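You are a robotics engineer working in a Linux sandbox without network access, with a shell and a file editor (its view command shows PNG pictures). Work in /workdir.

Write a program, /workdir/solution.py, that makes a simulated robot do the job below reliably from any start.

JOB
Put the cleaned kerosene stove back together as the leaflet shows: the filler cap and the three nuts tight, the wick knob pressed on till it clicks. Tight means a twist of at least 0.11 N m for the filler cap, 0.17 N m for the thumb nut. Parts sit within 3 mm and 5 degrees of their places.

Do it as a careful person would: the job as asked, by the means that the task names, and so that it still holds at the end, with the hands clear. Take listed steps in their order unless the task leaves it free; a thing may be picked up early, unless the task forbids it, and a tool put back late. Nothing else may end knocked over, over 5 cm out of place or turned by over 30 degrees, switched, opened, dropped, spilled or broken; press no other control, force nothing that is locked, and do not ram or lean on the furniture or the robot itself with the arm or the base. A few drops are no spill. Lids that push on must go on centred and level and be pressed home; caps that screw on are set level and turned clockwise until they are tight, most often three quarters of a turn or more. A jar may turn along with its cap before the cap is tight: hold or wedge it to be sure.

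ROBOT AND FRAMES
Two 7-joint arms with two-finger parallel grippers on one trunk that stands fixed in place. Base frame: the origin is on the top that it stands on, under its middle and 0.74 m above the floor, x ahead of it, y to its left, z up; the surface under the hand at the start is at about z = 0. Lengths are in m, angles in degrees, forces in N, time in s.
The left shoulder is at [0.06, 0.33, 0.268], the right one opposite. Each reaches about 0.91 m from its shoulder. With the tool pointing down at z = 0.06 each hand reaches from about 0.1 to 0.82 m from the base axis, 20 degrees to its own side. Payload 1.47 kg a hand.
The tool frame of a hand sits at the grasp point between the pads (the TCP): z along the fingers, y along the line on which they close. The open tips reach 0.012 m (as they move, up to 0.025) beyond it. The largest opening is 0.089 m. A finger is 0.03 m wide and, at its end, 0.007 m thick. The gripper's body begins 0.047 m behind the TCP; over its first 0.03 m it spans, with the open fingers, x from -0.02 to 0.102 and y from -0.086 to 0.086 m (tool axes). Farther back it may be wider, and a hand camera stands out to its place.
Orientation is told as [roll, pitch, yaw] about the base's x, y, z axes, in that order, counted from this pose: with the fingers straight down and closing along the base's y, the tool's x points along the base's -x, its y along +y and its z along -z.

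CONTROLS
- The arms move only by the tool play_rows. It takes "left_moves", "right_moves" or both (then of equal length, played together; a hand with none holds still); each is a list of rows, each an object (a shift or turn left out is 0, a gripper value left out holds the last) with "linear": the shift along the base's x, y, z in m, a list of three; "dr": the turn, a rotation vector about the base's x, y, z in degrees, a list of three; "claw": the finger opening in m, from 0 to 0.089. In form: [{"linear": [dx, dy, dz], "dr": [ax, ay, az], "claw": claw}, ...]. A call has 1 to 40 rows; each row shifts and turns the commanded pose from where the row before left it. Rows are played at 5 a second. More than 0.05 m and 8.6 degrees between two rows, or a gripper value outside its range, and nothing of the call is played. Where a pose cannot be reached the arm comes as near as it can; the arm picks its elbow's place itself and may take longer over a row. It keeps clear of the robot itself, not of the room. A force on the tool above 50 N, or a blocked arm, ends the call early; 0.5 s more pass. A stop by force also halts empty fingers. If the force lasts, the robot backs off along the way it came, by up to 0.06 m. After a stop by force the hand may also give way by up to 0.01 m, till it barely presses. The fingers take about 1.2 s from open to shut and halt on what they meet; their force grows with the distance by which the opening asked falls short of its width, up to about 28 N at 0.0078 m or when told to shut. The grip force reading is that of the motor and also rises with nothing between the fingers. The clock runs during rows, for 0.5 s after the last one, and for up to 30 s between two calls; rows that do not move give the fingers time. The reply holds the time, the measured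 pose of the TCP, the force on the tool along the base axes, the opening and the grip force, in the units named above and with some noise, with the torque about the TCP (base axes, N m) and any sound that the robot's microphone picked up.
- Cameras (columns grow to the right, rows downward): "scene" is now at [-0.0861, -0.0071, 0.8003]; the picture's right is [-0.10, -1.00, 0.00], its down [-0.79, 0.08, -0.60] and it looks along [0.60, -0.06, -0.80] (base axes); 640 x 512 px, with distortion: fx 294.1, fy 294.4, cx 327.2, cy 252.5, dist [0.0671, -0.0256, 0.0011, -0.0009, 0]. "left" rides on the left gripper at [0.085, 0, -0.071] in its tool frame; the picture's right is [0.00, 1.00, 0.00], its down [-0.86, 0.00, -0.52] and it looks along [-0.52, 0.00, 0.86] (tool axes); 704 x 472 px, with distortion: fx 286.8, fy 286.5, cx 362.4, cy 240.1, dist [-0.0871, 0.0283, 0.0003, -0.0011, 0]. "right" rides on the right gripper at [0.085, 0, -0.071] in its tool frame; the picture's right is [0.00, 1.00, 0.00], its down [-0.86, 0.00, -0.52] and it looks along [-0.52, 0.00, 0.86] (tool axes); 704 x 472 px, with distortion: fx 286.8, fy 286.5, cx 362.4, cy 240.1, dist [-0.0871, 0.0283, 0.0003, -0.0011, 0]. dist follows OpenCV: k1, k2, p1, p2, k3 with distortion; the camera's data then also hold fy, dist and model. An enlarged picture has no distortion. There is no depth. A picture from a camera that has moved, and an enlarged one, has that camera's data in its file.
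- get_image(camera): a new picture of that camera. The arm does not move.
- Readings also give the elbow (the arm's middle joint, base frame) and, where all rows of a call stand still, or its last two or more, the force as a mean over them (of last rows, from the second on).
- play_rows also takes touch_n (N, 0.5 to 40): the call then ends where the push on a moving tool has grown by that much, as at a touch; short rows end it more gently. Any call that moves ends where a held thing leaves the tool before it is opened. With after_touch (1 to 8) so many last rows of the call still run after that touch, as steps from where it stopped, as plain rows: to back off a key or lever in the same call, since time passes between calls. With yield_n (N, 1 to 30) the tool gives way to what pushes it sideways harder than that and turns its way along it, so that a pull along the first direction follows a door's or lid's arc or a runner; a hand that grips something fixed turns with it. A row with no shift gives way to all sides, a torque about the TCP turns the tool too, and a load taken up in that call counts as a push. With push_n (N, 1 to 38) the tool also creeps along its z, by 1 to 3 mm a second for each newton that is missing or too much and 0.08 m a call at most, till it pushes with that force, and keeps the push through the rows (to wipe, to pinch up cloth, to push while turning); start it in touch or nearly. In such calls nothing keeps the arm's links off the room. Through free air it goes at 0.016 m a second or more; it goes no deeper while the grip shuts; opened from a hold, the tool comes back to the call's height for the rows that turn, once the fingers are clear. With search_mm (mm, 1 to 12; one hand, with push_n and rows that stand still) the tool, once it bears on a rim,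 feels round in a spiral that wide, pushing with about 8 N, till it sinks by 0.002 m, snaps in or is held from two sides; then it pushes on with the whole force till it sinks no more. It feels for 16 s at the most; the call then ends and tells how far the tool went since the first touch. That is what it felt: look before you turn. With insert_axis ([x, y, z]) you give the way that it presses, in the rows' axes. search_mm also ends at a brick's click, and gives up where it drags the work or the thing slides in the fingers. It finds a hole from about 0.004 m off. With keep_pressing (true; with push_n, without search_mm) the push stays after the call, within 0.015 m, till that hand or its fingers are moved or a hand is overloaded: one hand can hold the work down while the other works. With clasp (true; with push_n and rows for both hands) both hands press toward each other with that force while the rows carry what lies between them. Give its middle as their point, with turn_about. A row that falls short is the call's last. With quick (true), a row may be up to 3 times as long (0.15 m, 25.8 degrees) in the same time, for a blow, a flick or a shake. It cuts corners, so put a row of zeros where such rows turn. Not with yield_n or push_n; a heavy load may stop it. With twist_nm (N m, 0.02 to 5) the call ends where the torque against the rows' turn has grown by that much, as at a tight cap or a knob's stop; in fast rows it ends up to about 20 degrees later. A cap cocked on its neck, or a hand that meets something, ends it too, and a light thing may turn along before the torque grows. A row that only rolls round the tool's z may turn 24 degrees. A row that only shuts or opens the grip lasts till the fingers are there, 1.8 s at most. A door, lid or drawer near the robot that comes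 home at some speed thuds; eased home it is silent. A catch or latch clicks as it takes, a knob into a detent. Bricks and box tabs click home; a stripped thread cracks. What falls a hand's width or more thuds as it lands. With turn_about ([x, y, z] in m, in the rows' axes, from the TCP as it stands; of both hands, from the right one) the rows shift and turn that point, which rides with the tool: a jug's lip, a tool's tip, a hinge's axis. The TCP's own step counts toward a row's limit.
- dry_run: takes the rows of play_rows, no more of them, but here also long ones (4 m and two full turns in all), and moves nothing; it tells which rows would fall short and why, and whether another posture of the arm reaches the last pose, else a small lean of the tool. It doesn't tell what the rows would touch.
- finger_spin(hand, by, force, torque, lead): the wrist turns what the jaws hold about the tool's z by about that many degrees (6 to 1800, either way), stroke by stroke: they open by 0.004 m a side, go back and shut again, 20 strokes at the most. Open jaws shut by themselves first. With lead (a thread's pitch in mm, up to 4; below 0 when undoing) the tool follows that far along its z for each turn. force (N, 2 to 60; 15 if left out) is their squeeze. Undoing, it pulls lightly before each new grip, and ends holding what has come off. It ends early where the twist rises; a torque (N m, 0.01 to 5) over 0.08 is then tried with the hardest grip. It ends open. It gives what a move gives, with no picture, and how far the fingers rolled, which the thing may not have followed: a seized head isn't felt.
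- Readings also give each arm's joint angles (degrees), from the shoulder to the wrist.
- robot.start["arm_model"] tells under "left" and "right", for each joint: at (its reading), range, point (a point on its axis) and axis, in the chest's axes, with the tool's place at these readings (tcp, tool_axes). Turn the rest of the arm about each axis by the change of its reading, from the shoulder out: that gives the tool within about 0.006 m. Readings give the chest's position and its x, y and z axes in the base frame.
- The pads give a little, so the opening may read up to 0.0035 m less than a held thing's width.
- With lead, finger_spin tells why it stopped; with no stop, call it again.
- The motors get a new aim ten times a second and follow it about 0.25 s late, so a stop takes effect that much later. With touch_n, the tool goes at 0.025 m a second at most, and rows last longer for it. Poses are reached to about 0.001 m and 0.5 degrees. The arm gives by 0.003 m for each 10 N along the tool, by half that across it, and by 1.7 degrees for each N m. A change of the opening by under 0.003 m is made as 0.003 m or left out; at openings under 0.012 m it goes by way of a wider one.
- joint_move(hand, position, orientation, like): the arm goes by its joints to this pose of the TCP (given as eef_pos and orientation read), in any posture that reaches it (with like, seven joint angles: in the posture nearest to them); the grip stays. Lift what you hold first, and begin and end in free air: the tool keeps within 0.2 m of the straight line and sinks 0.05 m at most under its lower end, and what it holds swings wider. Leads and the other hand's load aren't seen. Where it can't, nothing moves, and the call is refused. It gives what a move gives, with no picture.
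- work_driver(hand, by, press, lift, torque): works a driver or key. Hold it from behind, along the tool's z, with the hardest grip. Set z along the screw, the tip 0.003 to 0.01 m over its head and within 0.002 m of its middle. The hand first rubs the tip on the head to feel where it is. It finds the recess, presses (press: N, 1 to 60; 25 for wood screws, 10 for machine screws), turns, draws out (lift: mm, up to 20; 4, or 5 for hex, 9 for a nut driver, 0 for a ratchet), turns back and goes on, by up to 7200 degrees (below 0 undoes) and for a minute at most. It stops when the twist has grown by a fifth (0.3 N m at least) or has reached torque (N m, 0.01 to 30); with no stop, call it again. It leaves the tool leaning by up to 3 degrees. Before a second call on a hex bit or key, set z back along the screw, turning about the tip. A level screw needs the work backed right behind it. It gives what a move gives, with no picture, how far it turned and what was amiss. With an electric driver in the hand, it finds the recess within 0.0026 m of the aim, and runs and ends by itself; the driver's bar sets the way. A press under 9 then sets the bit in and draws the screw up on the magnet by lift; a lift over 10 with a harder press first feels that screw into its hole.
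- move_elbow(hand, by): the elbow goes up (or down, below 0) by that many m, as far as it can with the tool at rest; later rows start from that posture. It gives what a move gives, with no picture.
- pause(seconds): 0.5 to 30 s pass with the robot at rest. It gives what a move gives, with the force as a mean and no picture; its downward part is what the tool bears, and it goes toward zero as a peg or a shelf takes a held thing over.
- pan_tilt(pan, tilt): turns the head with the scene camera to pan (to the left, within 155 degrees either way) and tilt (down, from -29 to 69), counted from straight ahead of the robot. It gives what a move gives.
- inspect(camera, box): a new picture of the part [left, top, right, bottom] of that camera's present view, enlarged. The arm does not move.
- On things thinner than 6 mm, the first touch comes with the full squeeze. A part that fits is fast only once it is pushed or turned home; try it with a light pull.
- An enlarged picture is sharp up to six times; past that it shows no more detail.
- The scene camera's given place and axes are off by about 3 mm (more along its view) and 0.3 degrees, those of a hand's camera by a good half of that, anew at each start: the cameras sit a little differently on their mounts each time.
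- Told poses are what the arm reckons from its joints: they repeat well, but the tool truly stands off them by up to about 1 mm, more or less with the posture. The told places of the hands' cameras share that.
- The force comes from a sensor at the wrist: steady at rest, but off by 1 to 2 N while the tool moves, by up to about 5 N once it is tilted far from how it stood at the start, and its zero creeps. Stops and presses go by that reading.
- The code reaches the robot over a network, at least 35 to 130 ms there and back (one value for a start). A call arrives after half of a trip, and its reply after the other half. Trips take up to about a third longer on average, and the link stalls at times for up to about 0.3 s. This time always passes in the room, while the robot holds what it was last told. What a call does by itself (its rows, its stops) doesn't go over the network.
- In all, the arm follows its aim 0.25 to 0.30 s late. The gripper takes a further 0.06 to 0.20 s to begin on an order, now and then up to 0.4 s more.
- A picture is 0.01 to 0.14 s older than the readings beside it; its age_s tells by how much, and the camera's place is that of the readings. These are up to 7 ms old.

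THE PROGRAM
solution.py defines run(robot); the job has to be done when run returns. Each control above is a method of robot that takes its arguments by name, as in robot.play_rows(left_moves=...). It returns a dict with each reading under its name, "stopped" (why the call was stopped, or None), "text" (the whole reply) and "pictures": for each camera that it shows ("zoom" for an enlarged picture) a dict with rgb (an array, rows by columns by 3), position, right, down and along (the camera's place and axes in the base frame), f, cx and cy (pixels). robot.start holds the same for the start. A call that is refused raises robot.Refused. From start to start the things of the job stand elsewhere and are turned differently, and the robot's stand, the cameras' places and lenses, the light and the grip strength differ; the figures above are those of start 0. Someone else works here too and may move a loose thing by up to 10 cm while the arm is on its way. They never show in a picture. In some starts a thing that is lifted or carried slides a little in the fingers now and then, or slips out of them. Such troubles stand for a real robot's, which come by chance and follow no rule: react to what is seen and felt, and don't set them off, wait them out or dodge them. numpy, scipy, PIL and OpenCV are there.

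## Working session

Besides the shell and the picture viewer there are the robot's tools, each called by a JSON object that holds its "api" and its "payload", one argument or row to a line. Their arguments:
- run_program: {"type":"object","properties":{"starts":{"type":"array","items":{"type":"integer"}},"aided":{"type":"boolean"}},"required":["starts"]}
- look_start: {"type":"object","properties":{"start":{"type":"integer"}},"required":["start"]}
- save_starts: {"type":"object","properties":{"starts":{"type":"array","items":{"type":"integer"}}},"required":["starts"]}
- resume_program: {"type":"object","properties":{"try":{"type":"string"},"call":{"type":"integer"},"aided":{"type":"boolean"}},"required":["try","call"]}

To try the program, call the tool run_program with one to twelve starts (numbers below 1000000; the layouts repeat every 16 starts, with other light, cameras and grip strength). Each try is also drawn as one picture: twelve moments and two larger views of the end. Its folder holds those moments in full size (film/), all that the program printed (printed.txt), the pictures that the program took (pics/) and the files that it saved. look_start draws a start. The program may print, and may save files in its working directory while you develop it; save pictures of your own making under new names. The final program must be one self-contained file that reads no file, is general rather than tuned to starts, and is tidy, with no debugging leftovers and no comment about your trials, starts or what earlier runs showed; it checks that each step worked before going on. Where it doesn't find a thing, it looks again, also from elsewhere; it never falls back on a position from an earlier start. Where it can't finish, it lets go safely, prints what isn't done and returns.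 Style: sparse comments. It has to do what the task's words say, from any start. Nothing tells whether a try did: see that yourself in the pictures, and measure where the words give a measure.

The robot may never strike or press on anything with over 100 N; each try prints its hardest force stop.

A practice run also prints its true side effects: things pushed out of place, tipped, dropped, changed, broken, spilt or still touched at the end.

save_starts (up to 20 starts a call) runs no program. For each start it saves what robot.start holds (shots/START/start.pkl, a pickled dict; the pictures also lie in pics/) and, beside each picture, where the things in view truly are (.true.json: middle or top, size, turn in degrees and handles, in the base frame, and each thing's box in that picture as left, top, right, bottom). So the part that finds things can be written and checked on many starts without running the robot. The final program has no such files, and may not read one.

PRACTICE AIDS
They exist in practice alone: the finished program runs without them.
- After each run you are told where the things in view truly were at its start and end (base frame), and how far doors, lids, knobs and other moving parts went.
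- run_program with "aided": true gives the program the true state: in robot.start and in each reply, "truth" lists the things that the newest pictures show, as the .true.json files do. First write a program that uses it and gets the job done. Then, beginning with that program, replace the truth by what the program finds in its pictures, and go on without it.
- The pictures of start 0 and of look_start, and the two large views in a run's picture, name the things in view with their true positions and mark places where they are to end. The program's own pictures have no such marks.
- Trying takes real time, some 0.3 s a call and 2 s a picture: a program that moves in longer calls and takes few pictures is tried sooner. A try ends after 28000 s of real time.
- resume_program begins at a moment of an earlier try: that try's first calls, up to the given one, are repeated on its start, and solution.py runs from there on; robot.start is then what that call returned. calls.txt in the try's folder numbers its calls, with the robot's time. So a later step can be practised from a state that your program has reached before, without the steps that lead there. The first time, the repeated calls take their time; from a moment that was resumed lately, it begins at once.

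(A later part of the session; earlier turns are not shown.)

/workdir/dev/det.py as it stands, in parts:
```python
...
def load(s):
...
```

```bash
cd /workdir/dev; cat zdev.py zrun.py zsteps.py steps.py sm.sh pp.sh t10.py; ls ../runs | tail -30
```

```text
import pickle, traceback
np.set_printoptions(precision=3, suppress=True, linewidth=200)
LOG = dict(n=0, views=[])


def spy(robot, quiet=False):
    class R:
        start, Refused = robot.start, robot.Refused
        def __getattr__(self, name):
            def call(**k):
                r = getattr(robot, name)(**k)
                LOG['n'] += 1
                LOG['last'] = r
                if name != 'inspect' and not quiet:
                    for h in ('left', 'right'):
                        if h + '_moves' in k or k.get('hand') == h or name == 'pause' and LOG.get('h') == h:
                            LOG['h'] = h
                            opts = {a: b for a, b in k.items() if not a.endswith('_moves')}
                            extra = [l for l in r['text'].split('\n') if not re.match(r'(left|right|time_s|chest|head|truth)', l) and l.strip()]
                            print(f"  #{LOG['n']} {h[0]} n{len(k.get(h + '_moves', []))}", opts or '', (np.array(r[h + '_eef_pos']) * 1e3).round(1).tolist(), r[h + '_orientation'], 'F', r[h + '_wrist_force'], 'T', r[h + '_torque'],
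                                  'w', r[h + '_gripper_width'], r[h + '_finger_force'], (r['stopped'] or '')[:75], ' | '.join(extra)[:300], r[h + '_joint angles'] if 'leant' in r['text'] or r['stopped'] and 'force on the tool changed' not in r['stopped'] else '')
                return r
            return call
    return R()


_look = Arm.look
def look(self, *a):
    v = _look(self, *a)
    LOG['views'].append(dict(n=LOG['n'], arm=self.name, told=v.told, mount=v.mount.copy(), table=self.table, poses=[(x.pose, x.opening) for x in (self, self.other)]))
    v.n = LOG['n']
    return v
Arm.look = look

NAMES = {id(v): k for k, v in list(globals().items()) if isinstance(v, Shape)}
_polish = polish
def noisy(views, shape, T, sigma=LOOSE, others=(), coarsest=28, sway=FIXED):
    if QUIET: return _polish(views, shape, T, sigma, others, coarsest, sway)
    m = views[0].mount.copy()
    R = _polish(views, shape, T, sigma, others, coarsest, sway)
    if not QUIET: print('    fit', NAMES.get(id(shape), 'STOVE'), [getattr(v, 'n', 0) for v in views], 'd', (R[:3, 3] - T[:3, 3]) * 1e3, 'r', difference(T, R)[1], 'sway', (views[0].mount - m)[:3] * 1e3,
          'sup', [round(float(support([v], shape, R, others)[0]), 2) for v in views])
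    LOG.setdefault('fits', []).append((NAMES.get(id(shape), shape.given), [(v.n, v.mount.copy()) for v in views], T, R, [(NAMES.get(id(s), s.given), P) for s, P in others]))
    return R


QUIET = []
_search = search
def search(*a, **k):
    QUIET.append(1)
    try:
        return _search(*a, **k)
    finally:
        QUIET.pop()


def dump():
    pickle.dump({k: LOG.get(k) for k in ('views', 'fits')}, open('log.pkl', 'wb'))


def save_state(job, robot, tag):
    start = {k: robot.start[k] for k in ('chest position', 'arm_model', 'text')}
    arms = [{k: (dict(v, rgb=np.zeros(v['rgb'].shape[:2] + (0,))) if k == 'lens' else v) for k, v in vars(a).items() if k not in ('robot', 'other', 'part')} for a in job.arms]
    extra = {k: v for k, v in vars(job).items() if k in ('tank', 'leaflet', 'bare', 'top')}
    pickle.dump(dict(v=2, extra=extra, arms=arms, parts=[(p.at, p.place, p.done, p.doubtful, p.last) for p in job.parts], n=LOG['n']), open(f'state_{tag}.pkl', 'wb'))
    print('STATE', tag, 'call', LOG['n'])


def load_state(robot, data):
    job = Job.__new__(Job)
    job.arms = Arm.__new__(Arm), Arm.__new__(Arm)
    for a, d, o in zip(job.arms, data['arms'], job.arms[::-1]):
        vars(a).update(d, robot=robot, other=o, part=None)
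    job.parts, job.bumps = make_parts(), []
    vars(job).update(data['extra'])
    job.stove = TANK
    for a in job.arms: a.heard = ''
    if not data.get('v'): job.tank = job.tank @ spun(-90)
    for p, (p.at, p.place, p.done, p.doubtful, p.last) in zip(job.parts, data['parts']):
        if not data.get('v'):
            if p.place is not None: p.place = spun(90) @ p.place
            if p.shape is PLATE and p.at is not None: p.at = p.at @ spun(-90)
        if p.done: job.stove = job.stove.joined(p.shape, p.place[:3, 3])
    LOG['n'] = data['n']
    return job


_follow = Arm.follow
def follow(self, poses, stopped):
    _follow(self, poses, stopped)
    m, r = difference(self.aim, self.pose)
    if np.linalg.norm(m) > 1.5 * MM or np.linalg.norm(r) > 0.7: print('      off', (m * 1e3).round(1), r.round(1))
Arm.follow = follow


def TRUTH(arm, part):
    r = arm.robot.get_image(camera='scene')
    for t in r.get('truth') or []:
        if 'tank' in t['name'] or part.name in t['name'] and t['centre'][2] > 0.05: print('      TRUE', t['name'], t['centre'], t['yaw'], t['tilt'], t['foot_top_z'])


def report(job, robot, parts):
    r = robot.get_image(camera='scene')
    tr = r.get('truth') or []
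    out = []
    for p in parts:
        T = job.where(p)
        ts = [t for t in tr if p.name in t['name']]
        if T is None or not ts:
            out.append(f'{p.name}: {"MISSING" if T is None else "unseen"}'); continue
        t = min(ts, key=lambda t: np.linalg.norm(p.shape.middle(T) - t['centre']))
        out.append(f"{p.name}: {((p.shape.middle(T) - t['centre']) * 1e3).round().astype(int)} t{tilt(T):.0f}/{t['tilt']}")
    print('REPORT', '; '.join(out))


def run(robot):
    global polish
    robot = spy(robot)
    job = load_state(robot, pickle.loads(STATE)) if STATE else Job(robot)
    try:
        if not STATE:
            job.attempt('survey', job.survey)
            report(job, robot, job.parts)
            save_state(job, robot, 0)
        polish = noisy
        for k in STEPS:
            print('==', k, job.parts[k].name, 't', LOG.get('last', {}).get('time_s'))
            job.attempt(job.parts[k].name, job.install, job.parts[k])
            report(job, robot, [job.parts[k]])
            save_state(job, robot, k + 1)
        job.attempt('end', job.let_go)
    except Exception:
        print(traceback.format_exc())
    dump()
    print('END', [p.name for p in job.parts if not p.done], '\n' * 900)

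STEPS = range(0, 14)
STATE = b''
import sys,glob,pickle
a,b=int(sys.argv[1]),int(sys.argv[2])
st=b''
if len(sys.argv)>3:
    st=open(sorted(glob.glob('/workdir/runs/%s*'%sys.argv[3]))[-1]+'/state_%d.pkl'%a,'rb').read(); print('call',pickle.loads(st)['n'])
open('/workdir/dev/zsteps.py','w').write(f'\nSTEPS = range({a}, {b})\nSTATE = {st!r}\n')
#!/bin/bash
for d in /workdir/runs/$1*; do echo -n "${d##*start}: "; grep -E "^==|^[a-z ]*: |short [-0-9]|^END" $d/printed.txt | sed 's/   short /s/; s/\(s-\?[0-9]*\.[0-9]\)[0-9]*/\1/; s/^== \([0-9]*\) .*/|\1/; s/^[a-z ]*: //' | cut -c1-40 | tr '\n' ' '; echo; done
#!/bin/bash
# pp.sh RUN from to : compact print of a run's log between two '==' markers
f=$(ls -d /workdir/runs/$1* | tail -1)/printed.txt
awk -v a="== $2 " -v b="== $3 " 'index($0,a)==1{p=1} index($0,b)==1{p=0} p&&NF' $f | grep -v "^ *off" | sed -e "s/stopped in row \([0-9]*\) ([a-z]* hand): the force on the tool changed.*/TOUCH\1/" -e "s/stopped in row \([0-9]*\) ([a-z]* hand): the \(twist\|torque\).*/TWIST\1/" -e "s/'touch_n': /t/" -e 's/np.float64//g' -e 's/, / /g' -e 's/  */ /g' -e 's/ sway \[[-0. ]*\]//' -e 's/ T \[[^]]* \([^ ]*\)\]/ Tz\1/' -e 's/\(\.[0-9][0-9][0-9][0-9]\)[0-9]*/\1/g' -e 's/\(w [0-9.]*\) [0-9.]*/\1/' | cut -c1-170
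exec(open('/workdir/dev/lib.py').read().replace("__file__","'/workdir/dev/lib.py'"))
LOG={}
src=open('/workdir/dev/zdev.py').read(); exec(src[src.index('def load_state'):src.index('_follow =')])
def old(f):
    job=load_state(None,pickle.load(open(f,'rb')))
    return job
if __name__=='__main__':
    def tr(job,p):
        t0=time.time(); out=[]
        for k,goals in enumerate(job.destinations(p)):
            r=job.plan(p,p.at,goals)
            if r:
                arm,at,g=r; keep=p.at; p.at=None; c,T=job.placing(job.terrain(),arm,p,goals,g); p.at=keep
                print(p.name,'tilt',round(tilt(p.at)),'level',k,arm.name,'rel',round(angle(g[:3,2],-Z)),'pick',round(angle((at@g)[:3,2],-Z)),'put',round(angle((T@g)[:3,2],-Z)),T[:3,3].round(2),f'{time.time()-t0:.0f}s'); return k,T
        print(p.name,'tilt',round(tilt(p.at)),'NONE',f'{time.time()-t0:.0f}s'); return 0,None
    job=old('/workdir/runs/017_start32/state_4.pkl')
    for i,flip in ((4,0),(10,0),(11,1),(4,1)):
        p=job.parts[i]
        if flip: p.at=pose(turn(Y,180),(*p.at[:2,3],p.shape.height+0.008))
        for _ in range(3):
            k,T=tr(job,p)
            if k==0: break
            p.at=T
    for s in (33,36,44,43,41,35):
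        job=old(f'/workdir/runs/017_start{s}/state_10.pkl') if os.path.exists(f'/workdir/runs/017_start{s}/state_10.pkl') else None
        if job: print(s,end=' '); tr(job,job.parts[10])
016_start21
016_start22
016_start23
016_start25
016_start27
016_start28
016_start31
017_start32
017_start33
017_start35
017_start36
017_start38
017_start41
017_start43
017_start44
018_start48
018_start59
019_start36
020_start64
020_start65
020_start66
020_start69
020_start70
020_start71
020_start72
020_start74
020_start76
020_start77
020_start78
020_start79
```

```bash
cd /workdir/dev; ./sm.sh 020; ./pp.sh 020_start71 11 99 | grep -v "^ *fit" | head -150
```

```text
64: |0 s2.0 |1 s8.0 |2 s0.2 |3 s0.1 |4 s0.4 |5 s0.3 |6 s-0.2 |7 s-0.1 |8 s0.3 |9 s-0.1 |10 s-0.0 |11 s6.2 |12 s6.0 |13 s6.3 it does not come tight END []  
65: |0 s2.9 |1 s5.4 |2 s0.2 |3 s0.0 |4 s-0.1 |5 s0.0 |6 s-0.0 |7 s1.1 |8 s0.2 |9 s0.1 |10 s-0.0 |11 s6.0 |12 s6.4 |13 it is no longer there s5.8 END []  
66: |0 s2.0 |1 s6.0 |2 s0.0 |3 s0.3 |4 s0.1 |5 s0.1 |6 s0.0 |7 s0.3 |8 s-0.4 |9 s-0.5 |10 s-0.2 |11 s6.0 |12 s5.8 |13 s6.2 END []  
69: |0 s1.9 |1 s5.9 |2 s-0.1 |3 s0.0 |4 s-0.1 |5 s0.3 |6 s0.0 |7 s-0.1 |8 s0.5 |9 s-0.0 |10 s0.0 |11 s6.6 |12 s5.8 |13 s6.1 END []  
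70: |0 s1.6 it has not clicked it has not clicked it has not clicked |1 s5.8 |2 s0.6 |3 s0.4 |4 s0.2 |5 s0.1 |6 s0.2 |7 s0.1 |8 s0.1 |9 s0.3 |10 s-0.1 |11 s5.7 |12 s4.6 |13 s6.5 END []  
71: |0 s1.3 |1 s5.6 |2 s0.2 |3 s0.1 |4 s0.2 |5 s0.3 |6 s0.6 |7 s-0.2 |8 s-0.0 |9 s-0.2 |10 it slipped out of the fingers s-0.0 |11 it slipped out of the fingers the hand fell short of its goal the hand fell short of its goal the hand fell short of its goal the hand fell short of its goal the hand fell short of its goal the hand fell short of its goal END ['thumb nut', 'thumb nut', 'thumb nu 
72: |0 s2.6 |1 s5.8 |2 s-0.1 |3 s2.9 |4 s4.6 |5 s0.0 |6 s-0.5 |7 s-0.5 |8 s-0.4 |9 s0.4 |10 s-0.0 |11 s5.7 |12 s5.9 it does not come tight |13 s5.9 END []  
74: |0 s1.8 |1 the fingers met something beside it the fingers met something beside it no hand can take it where it lies s6.3 |2 s0.3 |3 s0.3 |4 s-0.0 |5 s0.2 |6 s-0.1 |7 s0.2 |8 s0.0 |9 s-0.1 |10 s0.5 |11 s5.9 |12 s5.9 |13 it slipped out of the fingers s6.5 END []  
76: |0 s1.8 |1 s5.8 |2 s-0.1 |3 s0.0 |4 s-0.1 |5 s0.0 |6 s0.0 |7 s-0.3 |8 s-0.0 |9 s-0.1 |10 s0.0 |11 it slipped out of the fingers s5.8 |12 s5.8 |13 s4.9 END []  
77: |0 s1.3 |1 s5.7 |2 s-0.0 |3 s0.0 |4 s0.2 |5 s0.2 |6 s-0.0 |7 s-0.4 |8 s-0.0 |9 s-0.1 |10 s0.2 |11 s6.0 |12 s5.9 |13 s5.6 END []  
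78: |0 s2.0 |1 s5.7 |2 s0.2 |3 s0.4 |4 s0.1 |5 s0.2 |6 s0.3 |7 s0.4 |8 s0.3 |9 s-0.3 |10 s0.0 |11 s6.9 |12 s6.4 |13 s5.9 END []  
79: |0 s1.8 |1 s5.4 |2 s0.3 |3 s0.0 |4 s0.6 |5 s0.5 |6 s0.0 |7 s0.2 |8 s103.6 |9 s0.0 |10 s0.3 |11 s5.3 |12 s6.5 |13 s5.9 END []  
== 11 thumb nut t None
 #621 l n3 [499.7 109.9 256.1] [-0.4 0.1 -156.8] F [0.5 -0.9 -0.4] Tz0.02 w 0.0772 
 #622 l n9 [709.1 256.5 256.0] [0.0 0.0 -100.8] F [0.5 -0.7 -0.2] Tz0.02 w 0.0889 
 #623 l n6 [708.8 257.5 104.0] [-0.1 0.0 -100.8] F [0.4 -0.5 -0.3] Tz0.03 w 0.0889 
 #625 l n14 [737.9 200.7 104.4] [-0.3 0.0 169.0] F [0.5 -0.3 0.0] Tz0.02 w 0.0889 
 #627 l n5 [731.5 202.0 164.8] [-0.1 -0.2 169.0] F [0.3 -0.5 -0.4] Tz0.02 w 0.0889 
 #628 l n14 [691.4 159.0 164.5] [-0.1 -0.1 79.2] F [0.4 -0.5 -0.2] Tz0.02 w 0.0889 
 #629 l n0 {'hand': 'left' 'by': 0.1} [691.5 159.0 164.5] [-0.1 -0.1 79.2] F [0.5 -0.6 -0.3] Tz0.02 w 0.0889 
 elbow 0.037 [ 1.4 42.2 21.6 69.6 -15.3 70.9 -77.9]
 study [0.7 0.208 0.01 ] 42 -> [0.701 0.21 0.01 ] 41.4 0.67
 #631 l n16 [689.3 213.5 164.6] [0.2 -11.5 -175.3] F [0.4 -0.8 -0.3] Tz0.0 w 0.0351 
 #632 l n5 [708.4 210.8 80.1] [0.1 -11.2 -175.3] F [0.7 -0.6 -0.1] Tz0.0 w 0.0351 the left upper arm leant on something up to 38 N | hardest press of base trunk or arm so
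 #634 l n5 [707.9 210.6 59.8] [0.1 -11.1 -175.3] F [0.7 -0.8 0.0] Tz0.01 w 0.0351 the left upper arm leant on something up to 33 N | hardest press of base trunk or arm so
 #635 l n3 [707.9 210.7 59.6] [0.1 -11.4 -175.3] F [0.4 -0.9 -0.2] Tz0.0 w 0.0351 the left upper arm leant on something up to 36 N | hardest press of base trunk or arm so
 #636 l n3 [707.0 210.5 58.4] [0.1 -11.4 -175.4] F [0.8 -0.8 -0.2] Tz0.01 w 0.0351 the left upper arm leant on something up to 36 N | hardest press of base trunk or arm s
 #637 l n6 {t4} [707.4 210.2 36.6] [0.1 -11.4 -175.4] F [0.4 -0.9 -0.1] Tz-0.01 w 0.0351 the left upper arm leant on something up to 45 N | hardest press of base trunk or
 #638 l n1 [702.4 210.7 49.0] [-0.4 -11.1 -175.2] F [0.2 -0.6 -0.6] Tz0.01 w 0.0247 stopped in row 1 (left hand): the arm was blocked (upper arm on something o the left u
 #639 l n3 {t18} [702.0 211.1 61.8] [-0.4 -11.1 -175.2] F [0.4 -0.7 -0.9] Tz0.01 w 0.0247 the left upper arm leant on something up to 4 N | hardest press of base trunk or
 #640 l n5 [696.2 211.5 94.4] [-0.4 -11.1 -175.2] F [0.4 -0.7 -0.7] Tz0.01 w 0.0247 hardest press of base trunk or arm so far: 50 N | stops so far: 1 
 #641 l n9 [643.1 221.8 275.7] [-0.4 -11.1 -175.2] F [0.6 -0.9 -0.7] Tz0.0 w 0.0247 hardest press of base trunk or arm so far: 50 N | stops so far: 1 
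 #642 l n9 [417.6 46.6 275.7] [-0.5 30.3 -156.9] F [0.7 0.2 -1.1] Tz0.01 w 0.0247 hardest press of base trunk or arm so far: 50 N | stops so far: 1 
 #643 l n3 [418.0 46.4 245.0] [-0.1 30.4 -156.5] F [0.7 -0.2 -1.1] Tz0.05 w 0.0247 hardest press of base trunk or arm so far: 50 N | stops so far: 1 
 #647 l n2 [429.4 50.7 241.5] [-2.0 27.7 -157.6] F [0.5 -0.3 -1.2] Tz0.04 w 0.0247 hardest press of base trunk or arm so far: 50 N | stops so far: 1 
 #648 l n2 [429.3 50.8 241.7] [-2.0 27.7 -157.6] F [0.4 -0.4 -0.9] Tz0.05 w 0.0247 hardest press of base trunk or arm so far: 50 N | stops so far: 1 
 #652 l n1 [429.3 50.8 241.7] [-2.0 27.7 -157.6] F [0.6 -0.3 -1.1] Tz0.05 w 0.0247 hardest press of base trunk or arm so far: 50 N | stops so far: 1 
 #653 l n2 [429.3 50.7 241.7] [-2.0 27.7 -157.6] F [0.4 -0.4 -0.7] Tz0.05 w 0.0091 hardest press of base trunk or arm so far: 50 N | stops so far: 1 
thumb nut: it slipped out of the fingers
 #654 l n1 [429.3 50.6 241.8] [-2.5 27.9 -157.8] F [0.7 -0.2 -0.8] Tz0.05 w 0.0169 hardest press of base trunk or arm so far: 50 N | stops so far: 1 
 #655 l n1 {t18} [429.4 50.5 245.1] [-2.4 27.9 -157.8] F [0.8 -0.3 -0.9] Tz0.06 w 0.0169 hardest press of base trunk or arm so far: 50 N | stops so far: 1 
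 #656 l n3 [429.3 50.6 248.8] [-2.5 27.9 -157.8] F [0.8 0.0 -0.8] Tz0.03 w 0.0169 hardest press of base trunk or arm so far: 50 N | stops so far: 1 
 #657 l n8 [452.0 71.2 249.2] [0.1 -0.3 -125.7] F [0.4 -0.6 -0.6] Tz0.03 w 0.0889 hardest press of base trunk or arm so far: 50 N | stops so far: 1 
 #659 l n14 [456.6 44.0 248.6] [0.2 -0.1 144.0] F [0.3 -0.6 -0.4] Tz0.03 w 0.0889 hardest press of base trunk or arm so far: 50 N | stops so far: 1 
 #661 l n14 [428.5 38.1 249.7] [-0.2 0.0 54.3] F [0.3 -0.5 -0.3] Tz0.03 w 0.0889 hardest press of base trunk or arm so far: 50 N | stops so far: 1 
 sits [0.257 0.245 4.533] 4.7 0.19 0.24
 #664 l n6 [428.6 39.1 399.5] [-0.2 0.0 54.3] F [0.4 -0.6 -0.4] Tz0.03 w 0.0889 hardest press of base trunk or arm so far: 50 N | stops so far: 1 
 #665 l n7 [450.4 -78.9 400.0] [0.1 0.1 90.1] F [0.5 -0.3 -0.4] Tz0.02 w 0.0889 hardest press of base trunk or arm so far: 50 N | stops so far: 1 
 #667 l n25 [450.7 181.1 400.0] [0.1 0.0 -90.3] F [0.6 -0.5 -0.7] Tz0.04 w 0.0889 hardest press of base trunk or arm so far: 50 N | stops so far: 1 
 cand thumb nut 669 [0.448 0.216 0.007] -> [0.452 0.212 0.01 ] 97 0.52 0.05 0.0 -0.003
 cand thumb nut 670 [0.452 0.068 0.187] -> [0.451 0.064 0.191] 134 0.47 0.21 0.39 0.177
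 cand thumb nut 671 [ 0.472 -0.062 0.007] -> [ 0.479 -0.064 0.017] 104 0.57 0.0 0.0 0.003
 cand thumb nut 672 [ 0.22 -0.249 0.012] -> [ 0.218 -0.252 0.009] 0 0.03 0.02 0.0 0.002
 cand thumb nut 673 [ 0.22 -0.209 0.012] -> [ 0.222 -0.206 0.014] 28 0.04 0.02 0.0 0.005
 cand thumb nut 674 [0.448 0.068 0.189] -> [0.449 0.066 0.193] 133 0.47 0.24 0.38 0.179
 cand thumb nut 675 [0.448 0.21 0.007] -> [0.457 0.202 0.008] 83 0.37 0.05 0.0 -0.004
 cand thumb nut 676 [0.449 0.249 0.007] -> [0.449 0.25 0.007] 0 0.02 0.01 0.0 -0.0
 cand thumb nut 677 [ 0.445 -0.03 0.031] -> [ 0.448 -0.036 0.04 ] 86 0.68 0.0 0.0 0.028
 cand thumb nut 678 [ 0.473 -0.074 0.007] -> [ 0.479 -0.065 0.023] 106 0.56 0.0 0.0 0.009
 #679 l n25 [468.9 185.6 400.2] [0.1 0.1 90.0] F [0.4 -0.3 -0.3] Tz0.03 w 0.0889 hardest press of base trunk or arm so far: 50 N | stops so far: 1 
 #680 l n4 [469.4 185.5 349.4] [0.1 0.1 90.1] F [0.3 -0.6 -0.2] Tz0.04 w 0.0889 hardest press of base trunk or arm so far: 50 N | stops so far: 1 
 #682 l n25 [469.6 445.0 349.4] [-0.2 -0.1 -90.4] F [0.5 -0.4 -0.2] Tz0.03 w 0.0889 hardest press of base trunk or arm so far: 50 N | stops so far: 1 
 cand thumb nut 684 [0.446 0.023 0.171] -> [0.448 0.022 0.172] 168 0.6 0.47 0.55 0.163
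 cand thumb nut 685 [0.444 0.06 0.189] -> [0.448 0.065 0.187] 92 0.5 0.24 0.62 0.174
 cand thumb nut 686 [0.444 0.088 0.202] -> [0.448 0.078 0.194] 90 0.5 0.42 0.46 0.181
 cand thumb nut 687 [0.678 0.407 0.007] -> [0.672 0.398 0.015] 0 0.79 0.68 0.82 0.008
 cand thumb nut 688 [0.24 0.375 0.012] -> [0.245 0.374 0.008] 125 0.41 0.01 0.0 -0.007
 cand thumb nut 689 [0.447 0.05 0.181] -> [0.447 0.057 0.183] 90 0.63 0.63 0.78 0.17
 #690 l n10 [475.0 97.8 349.8] [-0.2 0.1 -125.2] F [0.2 -0.4 -0.3] Tz0.02 w 0.0889 hardest press of base trunk or arm so far: 50 N | stops so far: 1 
 #691 l n4 [475.6 98.4 277.2] [0.1 -0.1 -125.2] F [0.4 -0.5 -0.1] Tz0.03 w 0.0889 hardest press of base trunk or arm so far: 50 N | stops so far: 1 
 #693 l n14 [487.3 28.5 276.7] [0.0 0.1 144.9] F [0.3 -0.4 -0.4] Tz0.03 w 0.0889 hardest press of base trunk or arm so far: 50 N | stops so far: 1 
 #695 l n14 [418.0 16.1 276.8] [-0.2 -0.1 54.8] F [0.5 -0.4 0.0] Tz0.02 w 0.0889 hardest press of base trunk or arm so far: 50 N | stops so far: 1 
 study [0.447 0.057 0.183] 90 -> [0.449 0.069 0.188] 91.4 0.6
 #697 l n18 [456.2 68.8 277.0] [0.1 -11.5 -179.4] F [0.2 -0.7 -0.2] Tz0.0 w 0.0348 hardest press of base trunk or arm so far: 50 N | stops so far: 1 
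 #698 l n3 [455.4 68.7 241.0] [0.1 -11.5 -179.4] F [0.2 -0.7 -0.1] Tz0.01 w 0.0348 hardest press of base trunk or arm so far: 50 N | stops so far: 1 
 #700 l n4 [456.2 69.4 221.8] [0.1 -10.5 -179.9] F [0.5 -0.5 0.0] Tz0.01 w 0.0348 hardest press of base trunk or arm so far: 50 N | stops so far: 1 
 #701 l n3 {t4} [456.1 69.3 211.5] [0.1 -10.5 -179.9] F [0.5 -0.4 -0.2] Tz0.01 w 0.0348 hardest press of base trunk or arm so far: 50 N | stops so far: 1 
 #702 l n1 [456.1 69.3 211.6] [0.1 -10.5 -179.9] F [0.9 -0.5 0.0] Tz0.01 w 0.0247 hardest press of base trunk or arm so far: 50 N | stops so far: 1 
 #703 l n3 {t18} [456.3 69.2 223.9] [0.1 -10.5 -179.9] F [0.7 -0.5 -0.6] Tz0.0 w 0.0247 hardest press of base trunk or arm so far: 50 N | stops so far: 1 
 #704 l n3 [456.4 69.2 245.3] [0.1 -10.5 -179.9] F [0.5 -0.4 -0.4] Tz0.0 w 0.0247 hardest press of base trunk or arm so far: 50 N | stops so far: 1 
 #705 l n20 [349.8 -244.2 244.8] [0.0 -9.9 39.8] F [0.6 0.0 -0.7] Tz0.02 w 0.0247 hardest press of base trunk or arm so far: 50 N | stops so far: 1 
 #706 l n0 {'hand': 'left' 'by': 0.1} [350.0 -243.7 245.1] [-0.1 -9.9 39.8] F [0.6 -0.3 -0.7] Tz0.02 w 0.0247 hardest press of base trunk or arm so far: 50 N | stops so f
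 elbow 0.039 [ 57.9 40.8 16.1 57.1 -19.8 87. -67.9]
 #707 l n6 [350.5 -244.3 81.2] [0.0 -9.4 39.8] F [0.3 -0.2 -0.8] Tz0.01 w 0.0247 hardest press of base trunk or arm so far: 50 N | stops so far: 1 
 #708 l n0 {'hand': 'left' 'by': 0.1} [350.2 -244.3 81.2] [0.0 -9.4 39.8] F [0.6 0.1 -0.7] Tz0.01 w 0.0247 hardest press of base trunk or arm so far: 50 N | stops so far:
 elbow 0.034 [ 55.5 46.2 15.6 75.3 -22.6 64.3 -62.7]
 #709 l n19 {t3} [350.4 -244.6 35.7] [0.0 -9.4 39.8] F [0.8 -0.1 0.0] Tz0.02 w 0.0247 TOUCH18
 #710 l n2 [350.5 -244.5 35.7] [0.0 -9.4 39.8] F [0.6 -0.2 -0.5] Tz0.03 w 0.0247 hardest press of base trunk or arm so far: 50 N | stops so far: 1 
 #711 l n1 [350.5 -244.5 35.7] [0.0 -9.4 39.8] F [0.8 0.0 -0.3] Tz0.02 w 0.0348 hardest press of base trunk or arm so far: 50 N | stops so far: 1 
 #712 l n5 {t18} [350.1 -244.4 60.9] [0.0 -9.4 39.8] F [0.6 -0.2 -0.7] Tz0.02 w 0.0348 hardest press of base trunk or arm so far: 50 N | stops so far: 1 
 #713 l n3 [350.1 -244.7 101.3] [0.0 -9.4 39.8] F [0.5 0.1 -0.5] Tz0.02 w 0.0348 hardest press of base trunk or arm so far: 50 N | stops so far: 1 
 #714 l n0 {'hand': 'left' 'by': 0.1} [350.2 -244.5 100.8] [0.0 -9.4 39.8] F [0.7 0.1 -0.4] Tz0.01 w 0.0348 hardest press of base trunk or arm so far: 50 N | stops so far
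 elbow 0.033 [ 55.3 44.9 16.3 74.2 -22.3 66.7 -63.2]
 #715 l n9 [334.2 -211.9 330.0] [0.0 -9.4 39.8] F [0.6 -0.1 -0.2] Tz0.02 w 0.0348 hardest press of base trunk or arm so far: 50 N | stops so far: 1 
 #716 l n36 [419.0 481.8 329.6] [0.0 -35.1 -76.1] F [0.5 -0.6 -0.2] Tz0.02 w 0.0889 hardest press of base trunk or arm so far: 50 N | stops so far: 1 
 #717 r n8 [369.4 -288.4 330.2] [0.0 0.1 106.9] F [-0.2 -0.2 0.0] Tz-0.01 w 0.0889 hardest press of base trunk or arm so far: 50 N | stops so far: 1 
 #718 r n0 {'hand': 'right' 'by': 0.1} [369.5 -288.6 330.2] [0.0 0.0 106.9] F [-0.1 -0.4 -0.3] Tz-0.01 w 0.0889 hardest press of base trunk or arm so far: 50 N | stops so
 elbow 0.047 [ -9.8 -33.6 12.8 129.7 7. 83.3 73.2]
 #719 r n7 [369.6 -288.5 107.0] [0.0 0.0 106.9] F [0.0 -0.2 0.4] Tz-0.01 w 0.0889 hardest press of base trunk or arm so far: 50 N | stops so far: 1 
 #720 r n0 {'hand': 'right' 'by': 0.1} [369.6 -288.6 107.1] [0.0 0.0 106.9] F [0.0 -0.5 0.1] Tz-0.01 w 0.0889 hardest press of base trunk or arm so far: 50 N | stops so f
 elbow 0.031 [ -9.6 -20. 18.2 158.1 9.3 41.3 73.8]
 #722 r n14 [404.1 -226.4 106.5] [0.0 -0.2 -163.2] F [-0.1 -0.1 -0.2] Tz0.0 w 0.0889 hardest press of base trunk or arm so far: 50 N | stops so far: 1 
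 #724 r n14 [340.1 -192.4 107.1] [0.2 0.0 -73.0] F [0.1 -0.1 0.2] Tz0.0 w 0.0889 hardest press of base trunk or arm so far: 50 N | stops so far: 1 
 study [ 0.355 -0.24 0.012] 90 -> [ 0.355 -0.242 0.012] 89.7 0.65
 #726 r n15 [337.3 -256.1 106.8] [-0.1 49.8 -140.1] F [-0.5 -1.5 1.0] Tz0.08 w 0.0343 hardest press of base trunk or arm so far: 50 N | stops so far: 1 
 #727 r n0 {'hand': 'right' 'by': 0.1} [337.5 -256.3 106.8] [-0.1 49.8 -140.1] F [-0.5 -1.2 0.6] Tz0.06 w 0.0343 hardest press of base trunk or arm so far: 50 N | stops s
 elbow -0.246 -0.223 [ 51.6 -47.8 -91.5 167.8 -154.2 -3.7 70.5]
 #728 r n3 [337.9 -255.4 70.4] [-0.1 49.8 -140.6] F [-0.7 -1.2 1.1] Tz0.05 w 0.0343 hardest press of base trunk or arm so far: 50 N | stops so far: 1 
 #729 r n0 {'hand': 'right' 'by': 0.1} [338.3 -255.9 70.4] [0.0 49.8 -140.6] F [-0.4 -0.9 0.9] Tz0.05 w 0.0343 hardest press of base trunk or arm so far: 50 N | stops so 
 elbow -0.249 -0.239 [ 61.4 -51. -99.8 165.9 -173.1 2.8 87.3]
 #731 r n5 [339.0 -255.7 50.3] [0.0 49.8 -139.5] F [-1.1 -1.0 0.5] Tz0.0 w 0.0343 hardest press of base trunk or arm so far: 50 N | stops so far: 1 
 #732 r n6 {t4} [338.7 -255.6 28.5] [0.0 49.8 -139.6] F [-0.7 -1.7 0.7] Tz0.1 w 0.0343 hardest press of base trunk or arm so far: 50 N | stops so far: 1 
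 #733 r n1 [338.7 -255.7 28.5] [0.0 49.8 -139.6] F [-0.3 -1.4 0.8] Tz0.09 w 0.0247 hardest press of base trunk or arm so far: 50 N | stops so far: 1 
 #734 r n3 {t18} [338.8 -255.7 40.1] [0.0 49.8 -139.5] F [-0.6 -0.8 0.2] Tz0.03 w 0.0247 hardest press of base trunk or arm so far: 50 N | stops so far: 1 
 #735 r n3 [338.6 -255.7 73.2] [0.0 49.8 -139.6] F [-0.5 -1.0 0.1] Tz0.05 w 0.0247 hardest press of base trunk or arm so far: 50 N | stops so far: 1 
 #736 r n0 {'hand': 'right' 'by': 0.1} [338.7 -255.8 73.2] [0.0 49.8 -139.5] F [-0.6 -1.2 0.1] Tz0.06 w 0.0247 hardest press of base trunk or arm so far: 50 N | stops so 
 elbow -0.253 -0.24 [ 61.3 -51.4 -101. 165.5 -169.4 1.7 81.7]
 #737 r n6 [338.8 -255.8 237.2] [0.0 49.8 -139.6] F [-0.3 -0.8 0.0] Tz0.05 w 0.0247 hardest press of base trunk or arm so far: 50 N | stops so far: 1 
 #738 r n0 {'hand': 'right' 'by': 0.1} [338.8 -255.8 237.3] [-0.1 49.8 -139.7] F [-0.2 -0.7 0.2] Tz0.05 w 0.0247 hardest press of base trunk or arm so far: 50 N | stops s
 elbow -0.119 -0.019 [ -16.8 -32. -15.5 163. -121.5 -46.7 66.9]
 #739 r n17 [497.4 -115.3 237.0] [-27.2 -14.8 165.0] F [-0.1 -0.3 0.4] Tz-0.02 w 0.0247 hardest press of base trunk or arm so far: 50 N | stops so far: 1 
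 #740 r n0 {'hand': 'right' 'by': 0.1} [497.1 -116.4 237.1] [-27.2 -14.8 164.9] F [-0.6 -0.3 0.7] Tz-0.05 w 0.0247 hardest press of base trunk or arm so far: 50 N | stops
 elbow 0.103 [ 48.7 47.6 -66.8 84.5 -110.2 -94.2 175.5]
 #741 r n7 [497.1 -116.5 237.1] [-27.2 -14.8 164.9] F [-0.4 -0.4 0.7] Tz-0.04 w 0.0247 hardest press of base trunk or arm so far: 50 N | stops so far: 1 
 #742 r n0 {'hand': 'right' 'by': 0.1} [497.1 -116.5 237.0] [-27.2 -14.8 164.9] F [-0.7 -0.4 0.8] Tz-0.06 w 0.0247 hardest press of base trunk or arm so far: 50 N | stops
 elbow 0.103 [ 48.7 47.6 -66.8 84.5 -110.2 -94.2 175.5]
thumb nut: the hand fell short of its goal
 #743 r n7 [497.1 -116.5 237.0] [-27.2 -14.8 164.9] F [-0.4 -0.2 0.7] Tz-0.04 w 0.0247 hardest press of base trunk or arm so far: 50 N | stops so far: 1 
 #744 r n0 {'hand': 'right' 'by': 0.1} [497.1 -116.5 237.0] [-27.2 -14.8 164.9] F [-0.6 -0.3 0.9] Tz-0.05 w 0.0247 hardest press of base trunk or arm so far: 50 N | stops
 elbow 0.103 [ 48.7 47.6 -66.8 84.5 -110.2 -94.2 175.5]
 #745 r n7 [497.1 -116.5 237.0] [-27.2 -14.8 164.9] F [-0.5 -0.4 0.7] Tz-0.04 w 0.0247 hardest press of base trunk or arm so far: 50 N | stops so far: 1 
 #746 r n0 {'hand': 'right' 'by': 0.1} [497.1 -116.5 237.0] [-27.2 -14.8 164.9] F [-0.4 -0.4 0.9] Tz-0.04 w 0.0247 hardest press of base trunk or arm so far: 50 N | stops
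 elbow 0.103 [ 48.7 47.6 -66.8 84.5 -110.2 -94.2 175.5]
thumb nut: the hand fell short of its goal
 #747 r n7 [497.1 -116.5 237.0] [-27.2 -14.8 164.9] F [-0.3 -0.2 0.7] Tz-0.03 w 0.0247 hardest press of base trunk or arm so far: 50 N | stops so far: 1 
 #748 r n0 {'hand': 'right' 'by': 0.1} [497.1 -116.5 237.0] [-27.2 -14.8 164.9] F [-0.5 -0.4 0.6] Tz-0.04 w 0.0247 hardest press of base trunk or arm so far: 50 N | stops
 elbow 0.103 [ 48.7 47.6 -66.8 84.5 -110.2 -94.2 175.5]
 #749 r n7 [497.1 -116.5 237.0] [-27.2 -14.8 164.9] F [-0.3 -0.2 0.8] Tz-0.02 w 0.0247 hardest press of base trunk or arm so far: 50 N | stops so far: 1 
 #750 r n0 {'hand': 'right' 'by': 0.1} [497.1 -116.5 237.0] [-27.2 -14.8 164.9] F [-0.2 -0.4 0.9] Tz-0.02 w 0.0247 hardest press of base trunk or arm so far: 50 N | stops
 elbow 0.103 [ 48.7 47.6 -66.8 84.5 -110.2 -94.2 175.5]
thumb nut: the hand fell short of its goal
 #751 r n7 [497.1 -116.5 237.0] [-27.2 -14.8 164.9] F [-0.3 -0.2 0.7] Tz-0.03 w 0.0247 hardest press of base trunk or arm so far: 50 N | stops so far: 1 
 #752 r n0 {'hand': 'right' 'by': 0.1} [497.1 -116.5 237.0] [-27.2 -14.8 164.9] F [-0.1 -0.4 0.7] Tz-0.01 w 0.0247 hardest press of base trunk or arm so far: 50 N | stops
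 elbow 0.103 [ 48.7 47.6 -66.8 84.5 -110.2 -94.2 175.5]
 #753 r n7 [497.1 -116.5 237.0] [-27.2 -14.8 164.9] F [-0.4 -0.1 0.9] Tz-0.03 w 0.0247 hardest press of base trunk or arm so far: 50 N | stops so far: 1 
 #754 r n0 {'hand': 'right' 'by': 0.1} [497.1 -116.5 237.0] [-27.2 -14.8 164.9] F [-0.1 -0.2 0.8] Tz-0.01 w 0.0247 hardest press of base trunk or arm so far: 50 N | stops
 elbow 0.103 [ 48.7 47.6 -66.8 84.5 -110.2 -94.2 175.5]
thumb nut: the hand fell short of its goal
 #755 r n7 [497.1 -116.5 237.0] [-27.2 -14.8 164.9] F [-0.3 -0.3 0.9] Tz-0.03 w 0.0247 hardest press of base trunk or arm so far: 50 N | stops so far: 1 
 #756 r n0 {'hand': 'right' 'by': 0.1} [497.1 -116.5 237.0] [-27.2 -14.8 164.9] F [-0.1 -0.5 1.0] Tz-0.02 w 0.0247 hardest press of base trunk or arm so far: 50 N | stops
 elbow 0.103 [ 48.7 47.6 -66.8 84.5 -110.2 -94.2 175.5]
 #757 r n7 [497.1 -116.5 237.0] [-27.2 -14.8 164.9] F [-0.4 -0.4 1.0] Tz-0.04 w 0.0247 hardest press of base trunk or arm so far: 50 N | stops so far: 1 
 #758 r n0 {'hand': 'right' 'by': 0.1} [497.1 -116.5 237.0] [-27.2 -14.8 164.9] F [-0.5 -0.2 0.6] Tz-0.04 w 0.0247 hardest press of base trunk or arm so far: 50 N | stops
 elbow 0.103 [ 48.7 47.6 -66.8 84.5 -110.2 -94.2 175.5]
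thumb nut: the hand fell short of its goal
 #759 r n7 [497.1 -116.5 237.0] [-27.2 -14.8 164.9] F [-0.4 -0.3 1.2] Tz-0.03 w 0.0247 hardest press of base trunk or arm so far: 50 N | stops so far: 1 
 #760 r n0 {'hand': 'right' 'by': 0.1} [497.1 -116.5 237.0] [-27.2 -14.8 164.9] F [-0.4 -0.1 0.8] Tz-0.03 w 0.0247 hardest press of base trunk or arm so far: 50 N | stops
 elbow 0.103 [ 48.7 47.6 -66.8 84.5 -110.2 -94.2 175.5]
 #761 r n7 [497.1 -116.5 237.0] [-27.2 -14.8 164.9] F [-0.5 -0.4 0.9] Tz-0.04 w 0.0247 hardest press of base trunk or arm so far: 50 N | stops so far: 1 
 #762 r n0 {'hand': 'right' 'by': 0.1} [497.1 -116.5 237.0] [-27.2 -14.8 164.9] F [-0.2 -0.4 0.8] Tz-0.02 w 0.0247 hardest press of base trunk or arm so far: 50 N | stops
 elbow 0.103 [ 48.7 47.6 -66.8 84.5 -110.2 -94.2 175.5]
thumb nut: the hand fell short of its goal
```

```bash
cd /workdir; ls runs/020_start71 runs/020_start71/film | head -60; python3 - <<'E'
import json,glob
for s in (0,7):
    for f in glob.glob(f'/workdir/shots/{s}/pics/*scene*.true.json'):
        d=json.load(open(f))
        for t in (d if isinstance(d,list) else d.get('things',d)):
            print(s,{k:v for k,v in t.items() if k in('name','centre','size','yaw','top','foot_top_z')})
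import pickle
st=pickle.load(open('/workdir/shots/0/start.pkl','rb'))
print(st['arm_model']['left'])
print(st['arm_model']['right'])
E
grep -h "leant" runs/020_start*/printed.txt | sed 's/.*\(the [a-z]* [a-z ]* leant on something\).*/\1/' | sort | uniq -c
```

```text
runs/020_start71:
calls.txt
film
film.png
log.pkl
pics
printed.txt
solution.py
state_0.pkl
state_1.pkl
state_10.pkl
state_11.pkl
state_2.pkl
state_3.pkl
state_4.pkl
state_5.pkl
state_6.pkl
state_7.pkl
state_8.pkl
state_9.pkl

runs/020_start71/film:
00_0s.png
01_65s.png
02_111s.png
03_190s.png
04_292s.png
05_444s.png
06_526s.png
07_665s.png
08_763s.png
09_859s.png
10_999s.png
11_1209s.png
0 {'name': 'kerosene stove tank', 'centre': [0.447, 0.013, 0.094], 'size': [0.22, 0.22, 0.187], 'yaw': 91.0, 'foot_top_z': [0.0, 0.187]}
0 {'name': 'wick ring', 'centre': [0.516, -0.175, 0.029], 'size': [0.052, 0.052, 0.045], 'yaw': -52.0, 'foot_top_z': [-0.003, 0.06]}
0 {'name': 'wick guide', 'centre': [0.517, -0.306, 0.027], 'size': [0.06, 0.06, 0.038], 'yaw': -169.0, 'foot_top_z': [0.008, 0.046]}
0 {'name': 'inner flame tube', 'centre': [0.656, -0.465, 0.021], 'size': [0.046, 0.046, 0.07], 'yaw': 67.0, 'foot_top_z': [-0.013, 0.056]}
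0 {'name': 'outer flame tube', 'centre': [0.368, -0.262, 0.042], 'size': [0.06, 0.06, 0.068], 'yaw': -98.0, 'foot_top_z': [0.008, 0.076]}
0 {'name': 'stove chimney', 'centre': [0.416, -0.467, 0.06], 'size': [0.106, 0.106, 0.106], 'yaw': 104.0, 'foot_top_z': [-0.002, 0.121]}
0 {'name': 'stove top plate', 'centre': [0.468, 0.287, 0.035], 'size': [0.217, 0.22, 0.034], 'yaw': 94.0, 'foot_top_z': [0.018, 0.052]}
0 {'name': 'spacer post', 'centre': [0.596, -0.376, 0.064], 'size': [0.016, 0.016, 0.112], 'yaw': 90.0, 'foot_top_z': [0.008, 0.12]}
0 {'name': 'spacer post', 'centre': [0.596, -0.306, 0.064], 'size': [0.016, 0.016, 0.112], 'yaw': 90.0, 'foot_top_z': [0.008, 0.12]}
0 {'name': 'spacer post', 'centre': [0.596, -0.236, 0.064], 'size': [0.016, 0.016, 0.112], 'yaw': 90.0, 'foot_top_z': [0.008, 0.12]}
0 {'name': 'filler cap', 'centre': [0.607, 0.151, 0.013], 'size': [0.031, 0.031, 0.016], 'yaw': 114.0, 'foot_top_z': [-0.002, 0.027]}
0 {'name': 'wick knob', 'centre': [0.632, 0.397, 0.017], 'size': [0.026, 0.026, 0.018], 'yaw': 152.0, 'foot_top_z': [0.008, 0.026]}
0 {'name': 'thumb nut', 'centre': [0.651, 0.254, 0.011], 'size': [0.025, 0.024, 0.014], 'yaw': -132.0, 'foot_top_z': [-0.006, 0.027]}
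0 {'name': 'thumb nut', 'centre': [0.562, 0.436, 0.009], 'size': [0.025, 0.024, 0.014], 'yaw': 122.0, 'foot_top_z': [-0.003, 0.02]}
0 {'name': 'thumb nut', 'centre': [0.62, 0.2, 0.015], 'size': [0.025, 0.024, 0.014], 'yaw': 91.0, 'foot_top_z': [0.008, 0.022]}
0 {'name': 'stove leaflet', 'centre': [0.187, -0.044, 0.133], 'size': [0.42, 0.193, 0.265], 'yaw': 85.0, 'foot_top_z': [0.0, 0.265]}
7 {'name': 'kerosene stove tank', 'centre': [0.528, 0.046, 0.094], 'size': [0.22, 0.22, 0.187], 'yaw': 83.0, 'foot_top_z': [0.0, 0.187]}
7 {'name': 'wick ring', 'centre': [0.695, -0.376, 0.031], 'size': [0.052, 0.052, 0.045], 'yaw': 84.0, 'foot_top_z': [0.008, 0.053]}
7 {'name': 'wick guide', 'centre': [0.615, -0.177, 0.027], 'size': [0.06, 0.06, 0.038], 'yaw': -63.0, 'foot_top_z': [0.008, 0.046]}
7 {'name': 'inner flame tube', 'centre': [0.603, -0.268, 0.043], 'size': [0.046, 0.046, 0.07], 'yaw': 94.0, 'foot_top_z': [0.008, 0.078]}
7 {'name': 'outer flame tube', 'centre': [0.491, -0.231, 0.042], 'size': [0.06, 0.06, 0.068], 'yaw': 61.0, 'foot_top_z': [0.008, 0.076]}
7 {'name': 'stove chimney', 'centre': [0.466, -0.348, 0.061], 'size': [0.106, 0.106, 0.106], 'yaw': 0.0, 'foot_top_z': [0.008, 0.114]}
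7 {'name': 'stove top plate', 'centre': [0.476, 0.331, 0.035], 'size': [0.217, 0.22, 0.034], 'yaw': -95.0, 'foot_top_z': [0.001, 0.068]}
7 {'name': 'spacer post', 'centre': [0.691, -0.317, 0.064], 'size': [0.016, 0.016, 0.112], 'yaw': 94.0, 'foot_top_z': [0.008, 0.12]}
7 {'name': 'spacer post', 'centre': [0.686, -0.247, 0.064], 'size': [0.016, 0.016, 0.112], 'yaw': 94.0, 'foot_top_z': [0.008, 0.12]}
7 {'name': 'spacer post', 'centre': [0.681, -0.177, 0.064], 'size': [0.016, 0.016, 0.112], 'yaw': 94.0, 'foot_top_z': [0.008, 0.12]}
7 {'name': 'filler cap', 'centre': [0.641, 0.224, 0.016], 'size': [0.031, 0.031, 0.016], 'yaw': -143.0, 'foot_top_z': [0.008, 0.024]}
7 {'name': 'wick knob', 'centre': [0.646, 0.443, 0.017], 'size': [0.026, 0.026, 0.018], 'yaw': -177.0, 'foot_top_z': [0.008, 0.026]}
7 {'name': 'thumb nut', 'centre': [0.701, 0.211, 0.01], 'size': [0.025, 0.024, 0.014], 'yaw': 66.0, 'foot_top_z': [-0.006, 0.027]}
7 {'name': 'thumb nut', 'centre': [0.655, 0.342, 0.015], 'size': [0.025, 0.024, 0.014], 'yaw': -96.0, 'foot_top_z': [0.008, 0.022]}
7 {'name': 'thumb nut', 'centre': [0.672, 0.401, 0.015], 'size': [0.025, 0.024, 0.014], 'yaw': 90.0, 'foot_top_z': [0.008, 0.022]}
7 {'name': 'stove leaflet', 'centre': [0.228, 0.16, 0.133], 'size': [0.42, 0.193, 0.265], 'yaw': 90.0, 'foot_top_z': [0.0, 0.265]}
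{'at': [60.84, -23.51, -21.95, 115.56, -8.6, 86.44, -138.9], 'range': [[-175.0, 175.0], [-116.0, 118.0], [-175.0, 175.0], [-3.0, 181.0], [-175.0, 175.0], [-95.0, 178.0], [-175.0, 175.0]], 'point': [[0.06, 0.33, 0.0], [0.06, 0.33, 0.0], [0.0031, 0.4321, 0.2687], [0.0419, 0.4026, 0.2881], [0.3107, 0.1835, 0.3434], [0.3107, 0.1835, 0.3434], [0.368, 0.1335, 0.2464]], 'axis': [[0.0, 0.0, -1.0], [0.8733, 0.4872, 0.0], [0.1944, -0.3484, -0.917], [0.643, 0.7512, -0.1491], [-0.7521, 0.6561, 0.0619], [0.6574, 0.7536, 0.0001], [-0.0003, 0.0001, 1.0]], 'slides': [False, False, False, False, False, False, False], 'tcp': [0.3681, 0.1335, 0.0967], 'tool_axes': [[-1.0, 0.0001, -0.0003], [0.0001, 1.0, -0.0001], [0.0003, -0.0001, -1.0]]}
{'at': [57.47, -23.63, -19.43, 114.44, -7.71, 87.96, -140.2], 'range': [[-175.0, 175.0], [-116.0, 118.0], [-175.0, 175.0], [-3.0, 181.0], [-175.0, 175.0], [-95.0, 178.0], [-175.0, 175.0]], 'point': [[0.06, -0.33, 0.0], [0.06, -0.33, 0.0], [-0.0031, -0.429, 0.2685], [0.036, -0.4001, 0.2883], [0.3075, -0.1871, 0.3531], [0.3075, -0.1871, 0.3531], [0.366, -0.1385, 0.2561]], 'axis': [[0.0, 0.0, 1.0], [-0.8431, 0.5377, 0.0], [-0.2155, -0.3379, 0.9162], [-0.6312, 0.7641, 0.1333], [0.7675, 0.6401, -0.035], [-0.6405, 0.7679, -0.0008], [0.0011, -0.0002, -1.0]], 'slides': [False, False, False, False, False, False, False], 'tcp': [0.3661, -0.1385, 0.1063], 'tool_axes': [[-1.0, -0.0005, -0.0011], [-0.0005, 1.0, -0.0002], [0.0011, -0.0002, -1.0]]}
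     12 the left upper arm leant on something
      6 the right upper arm leant on something
```

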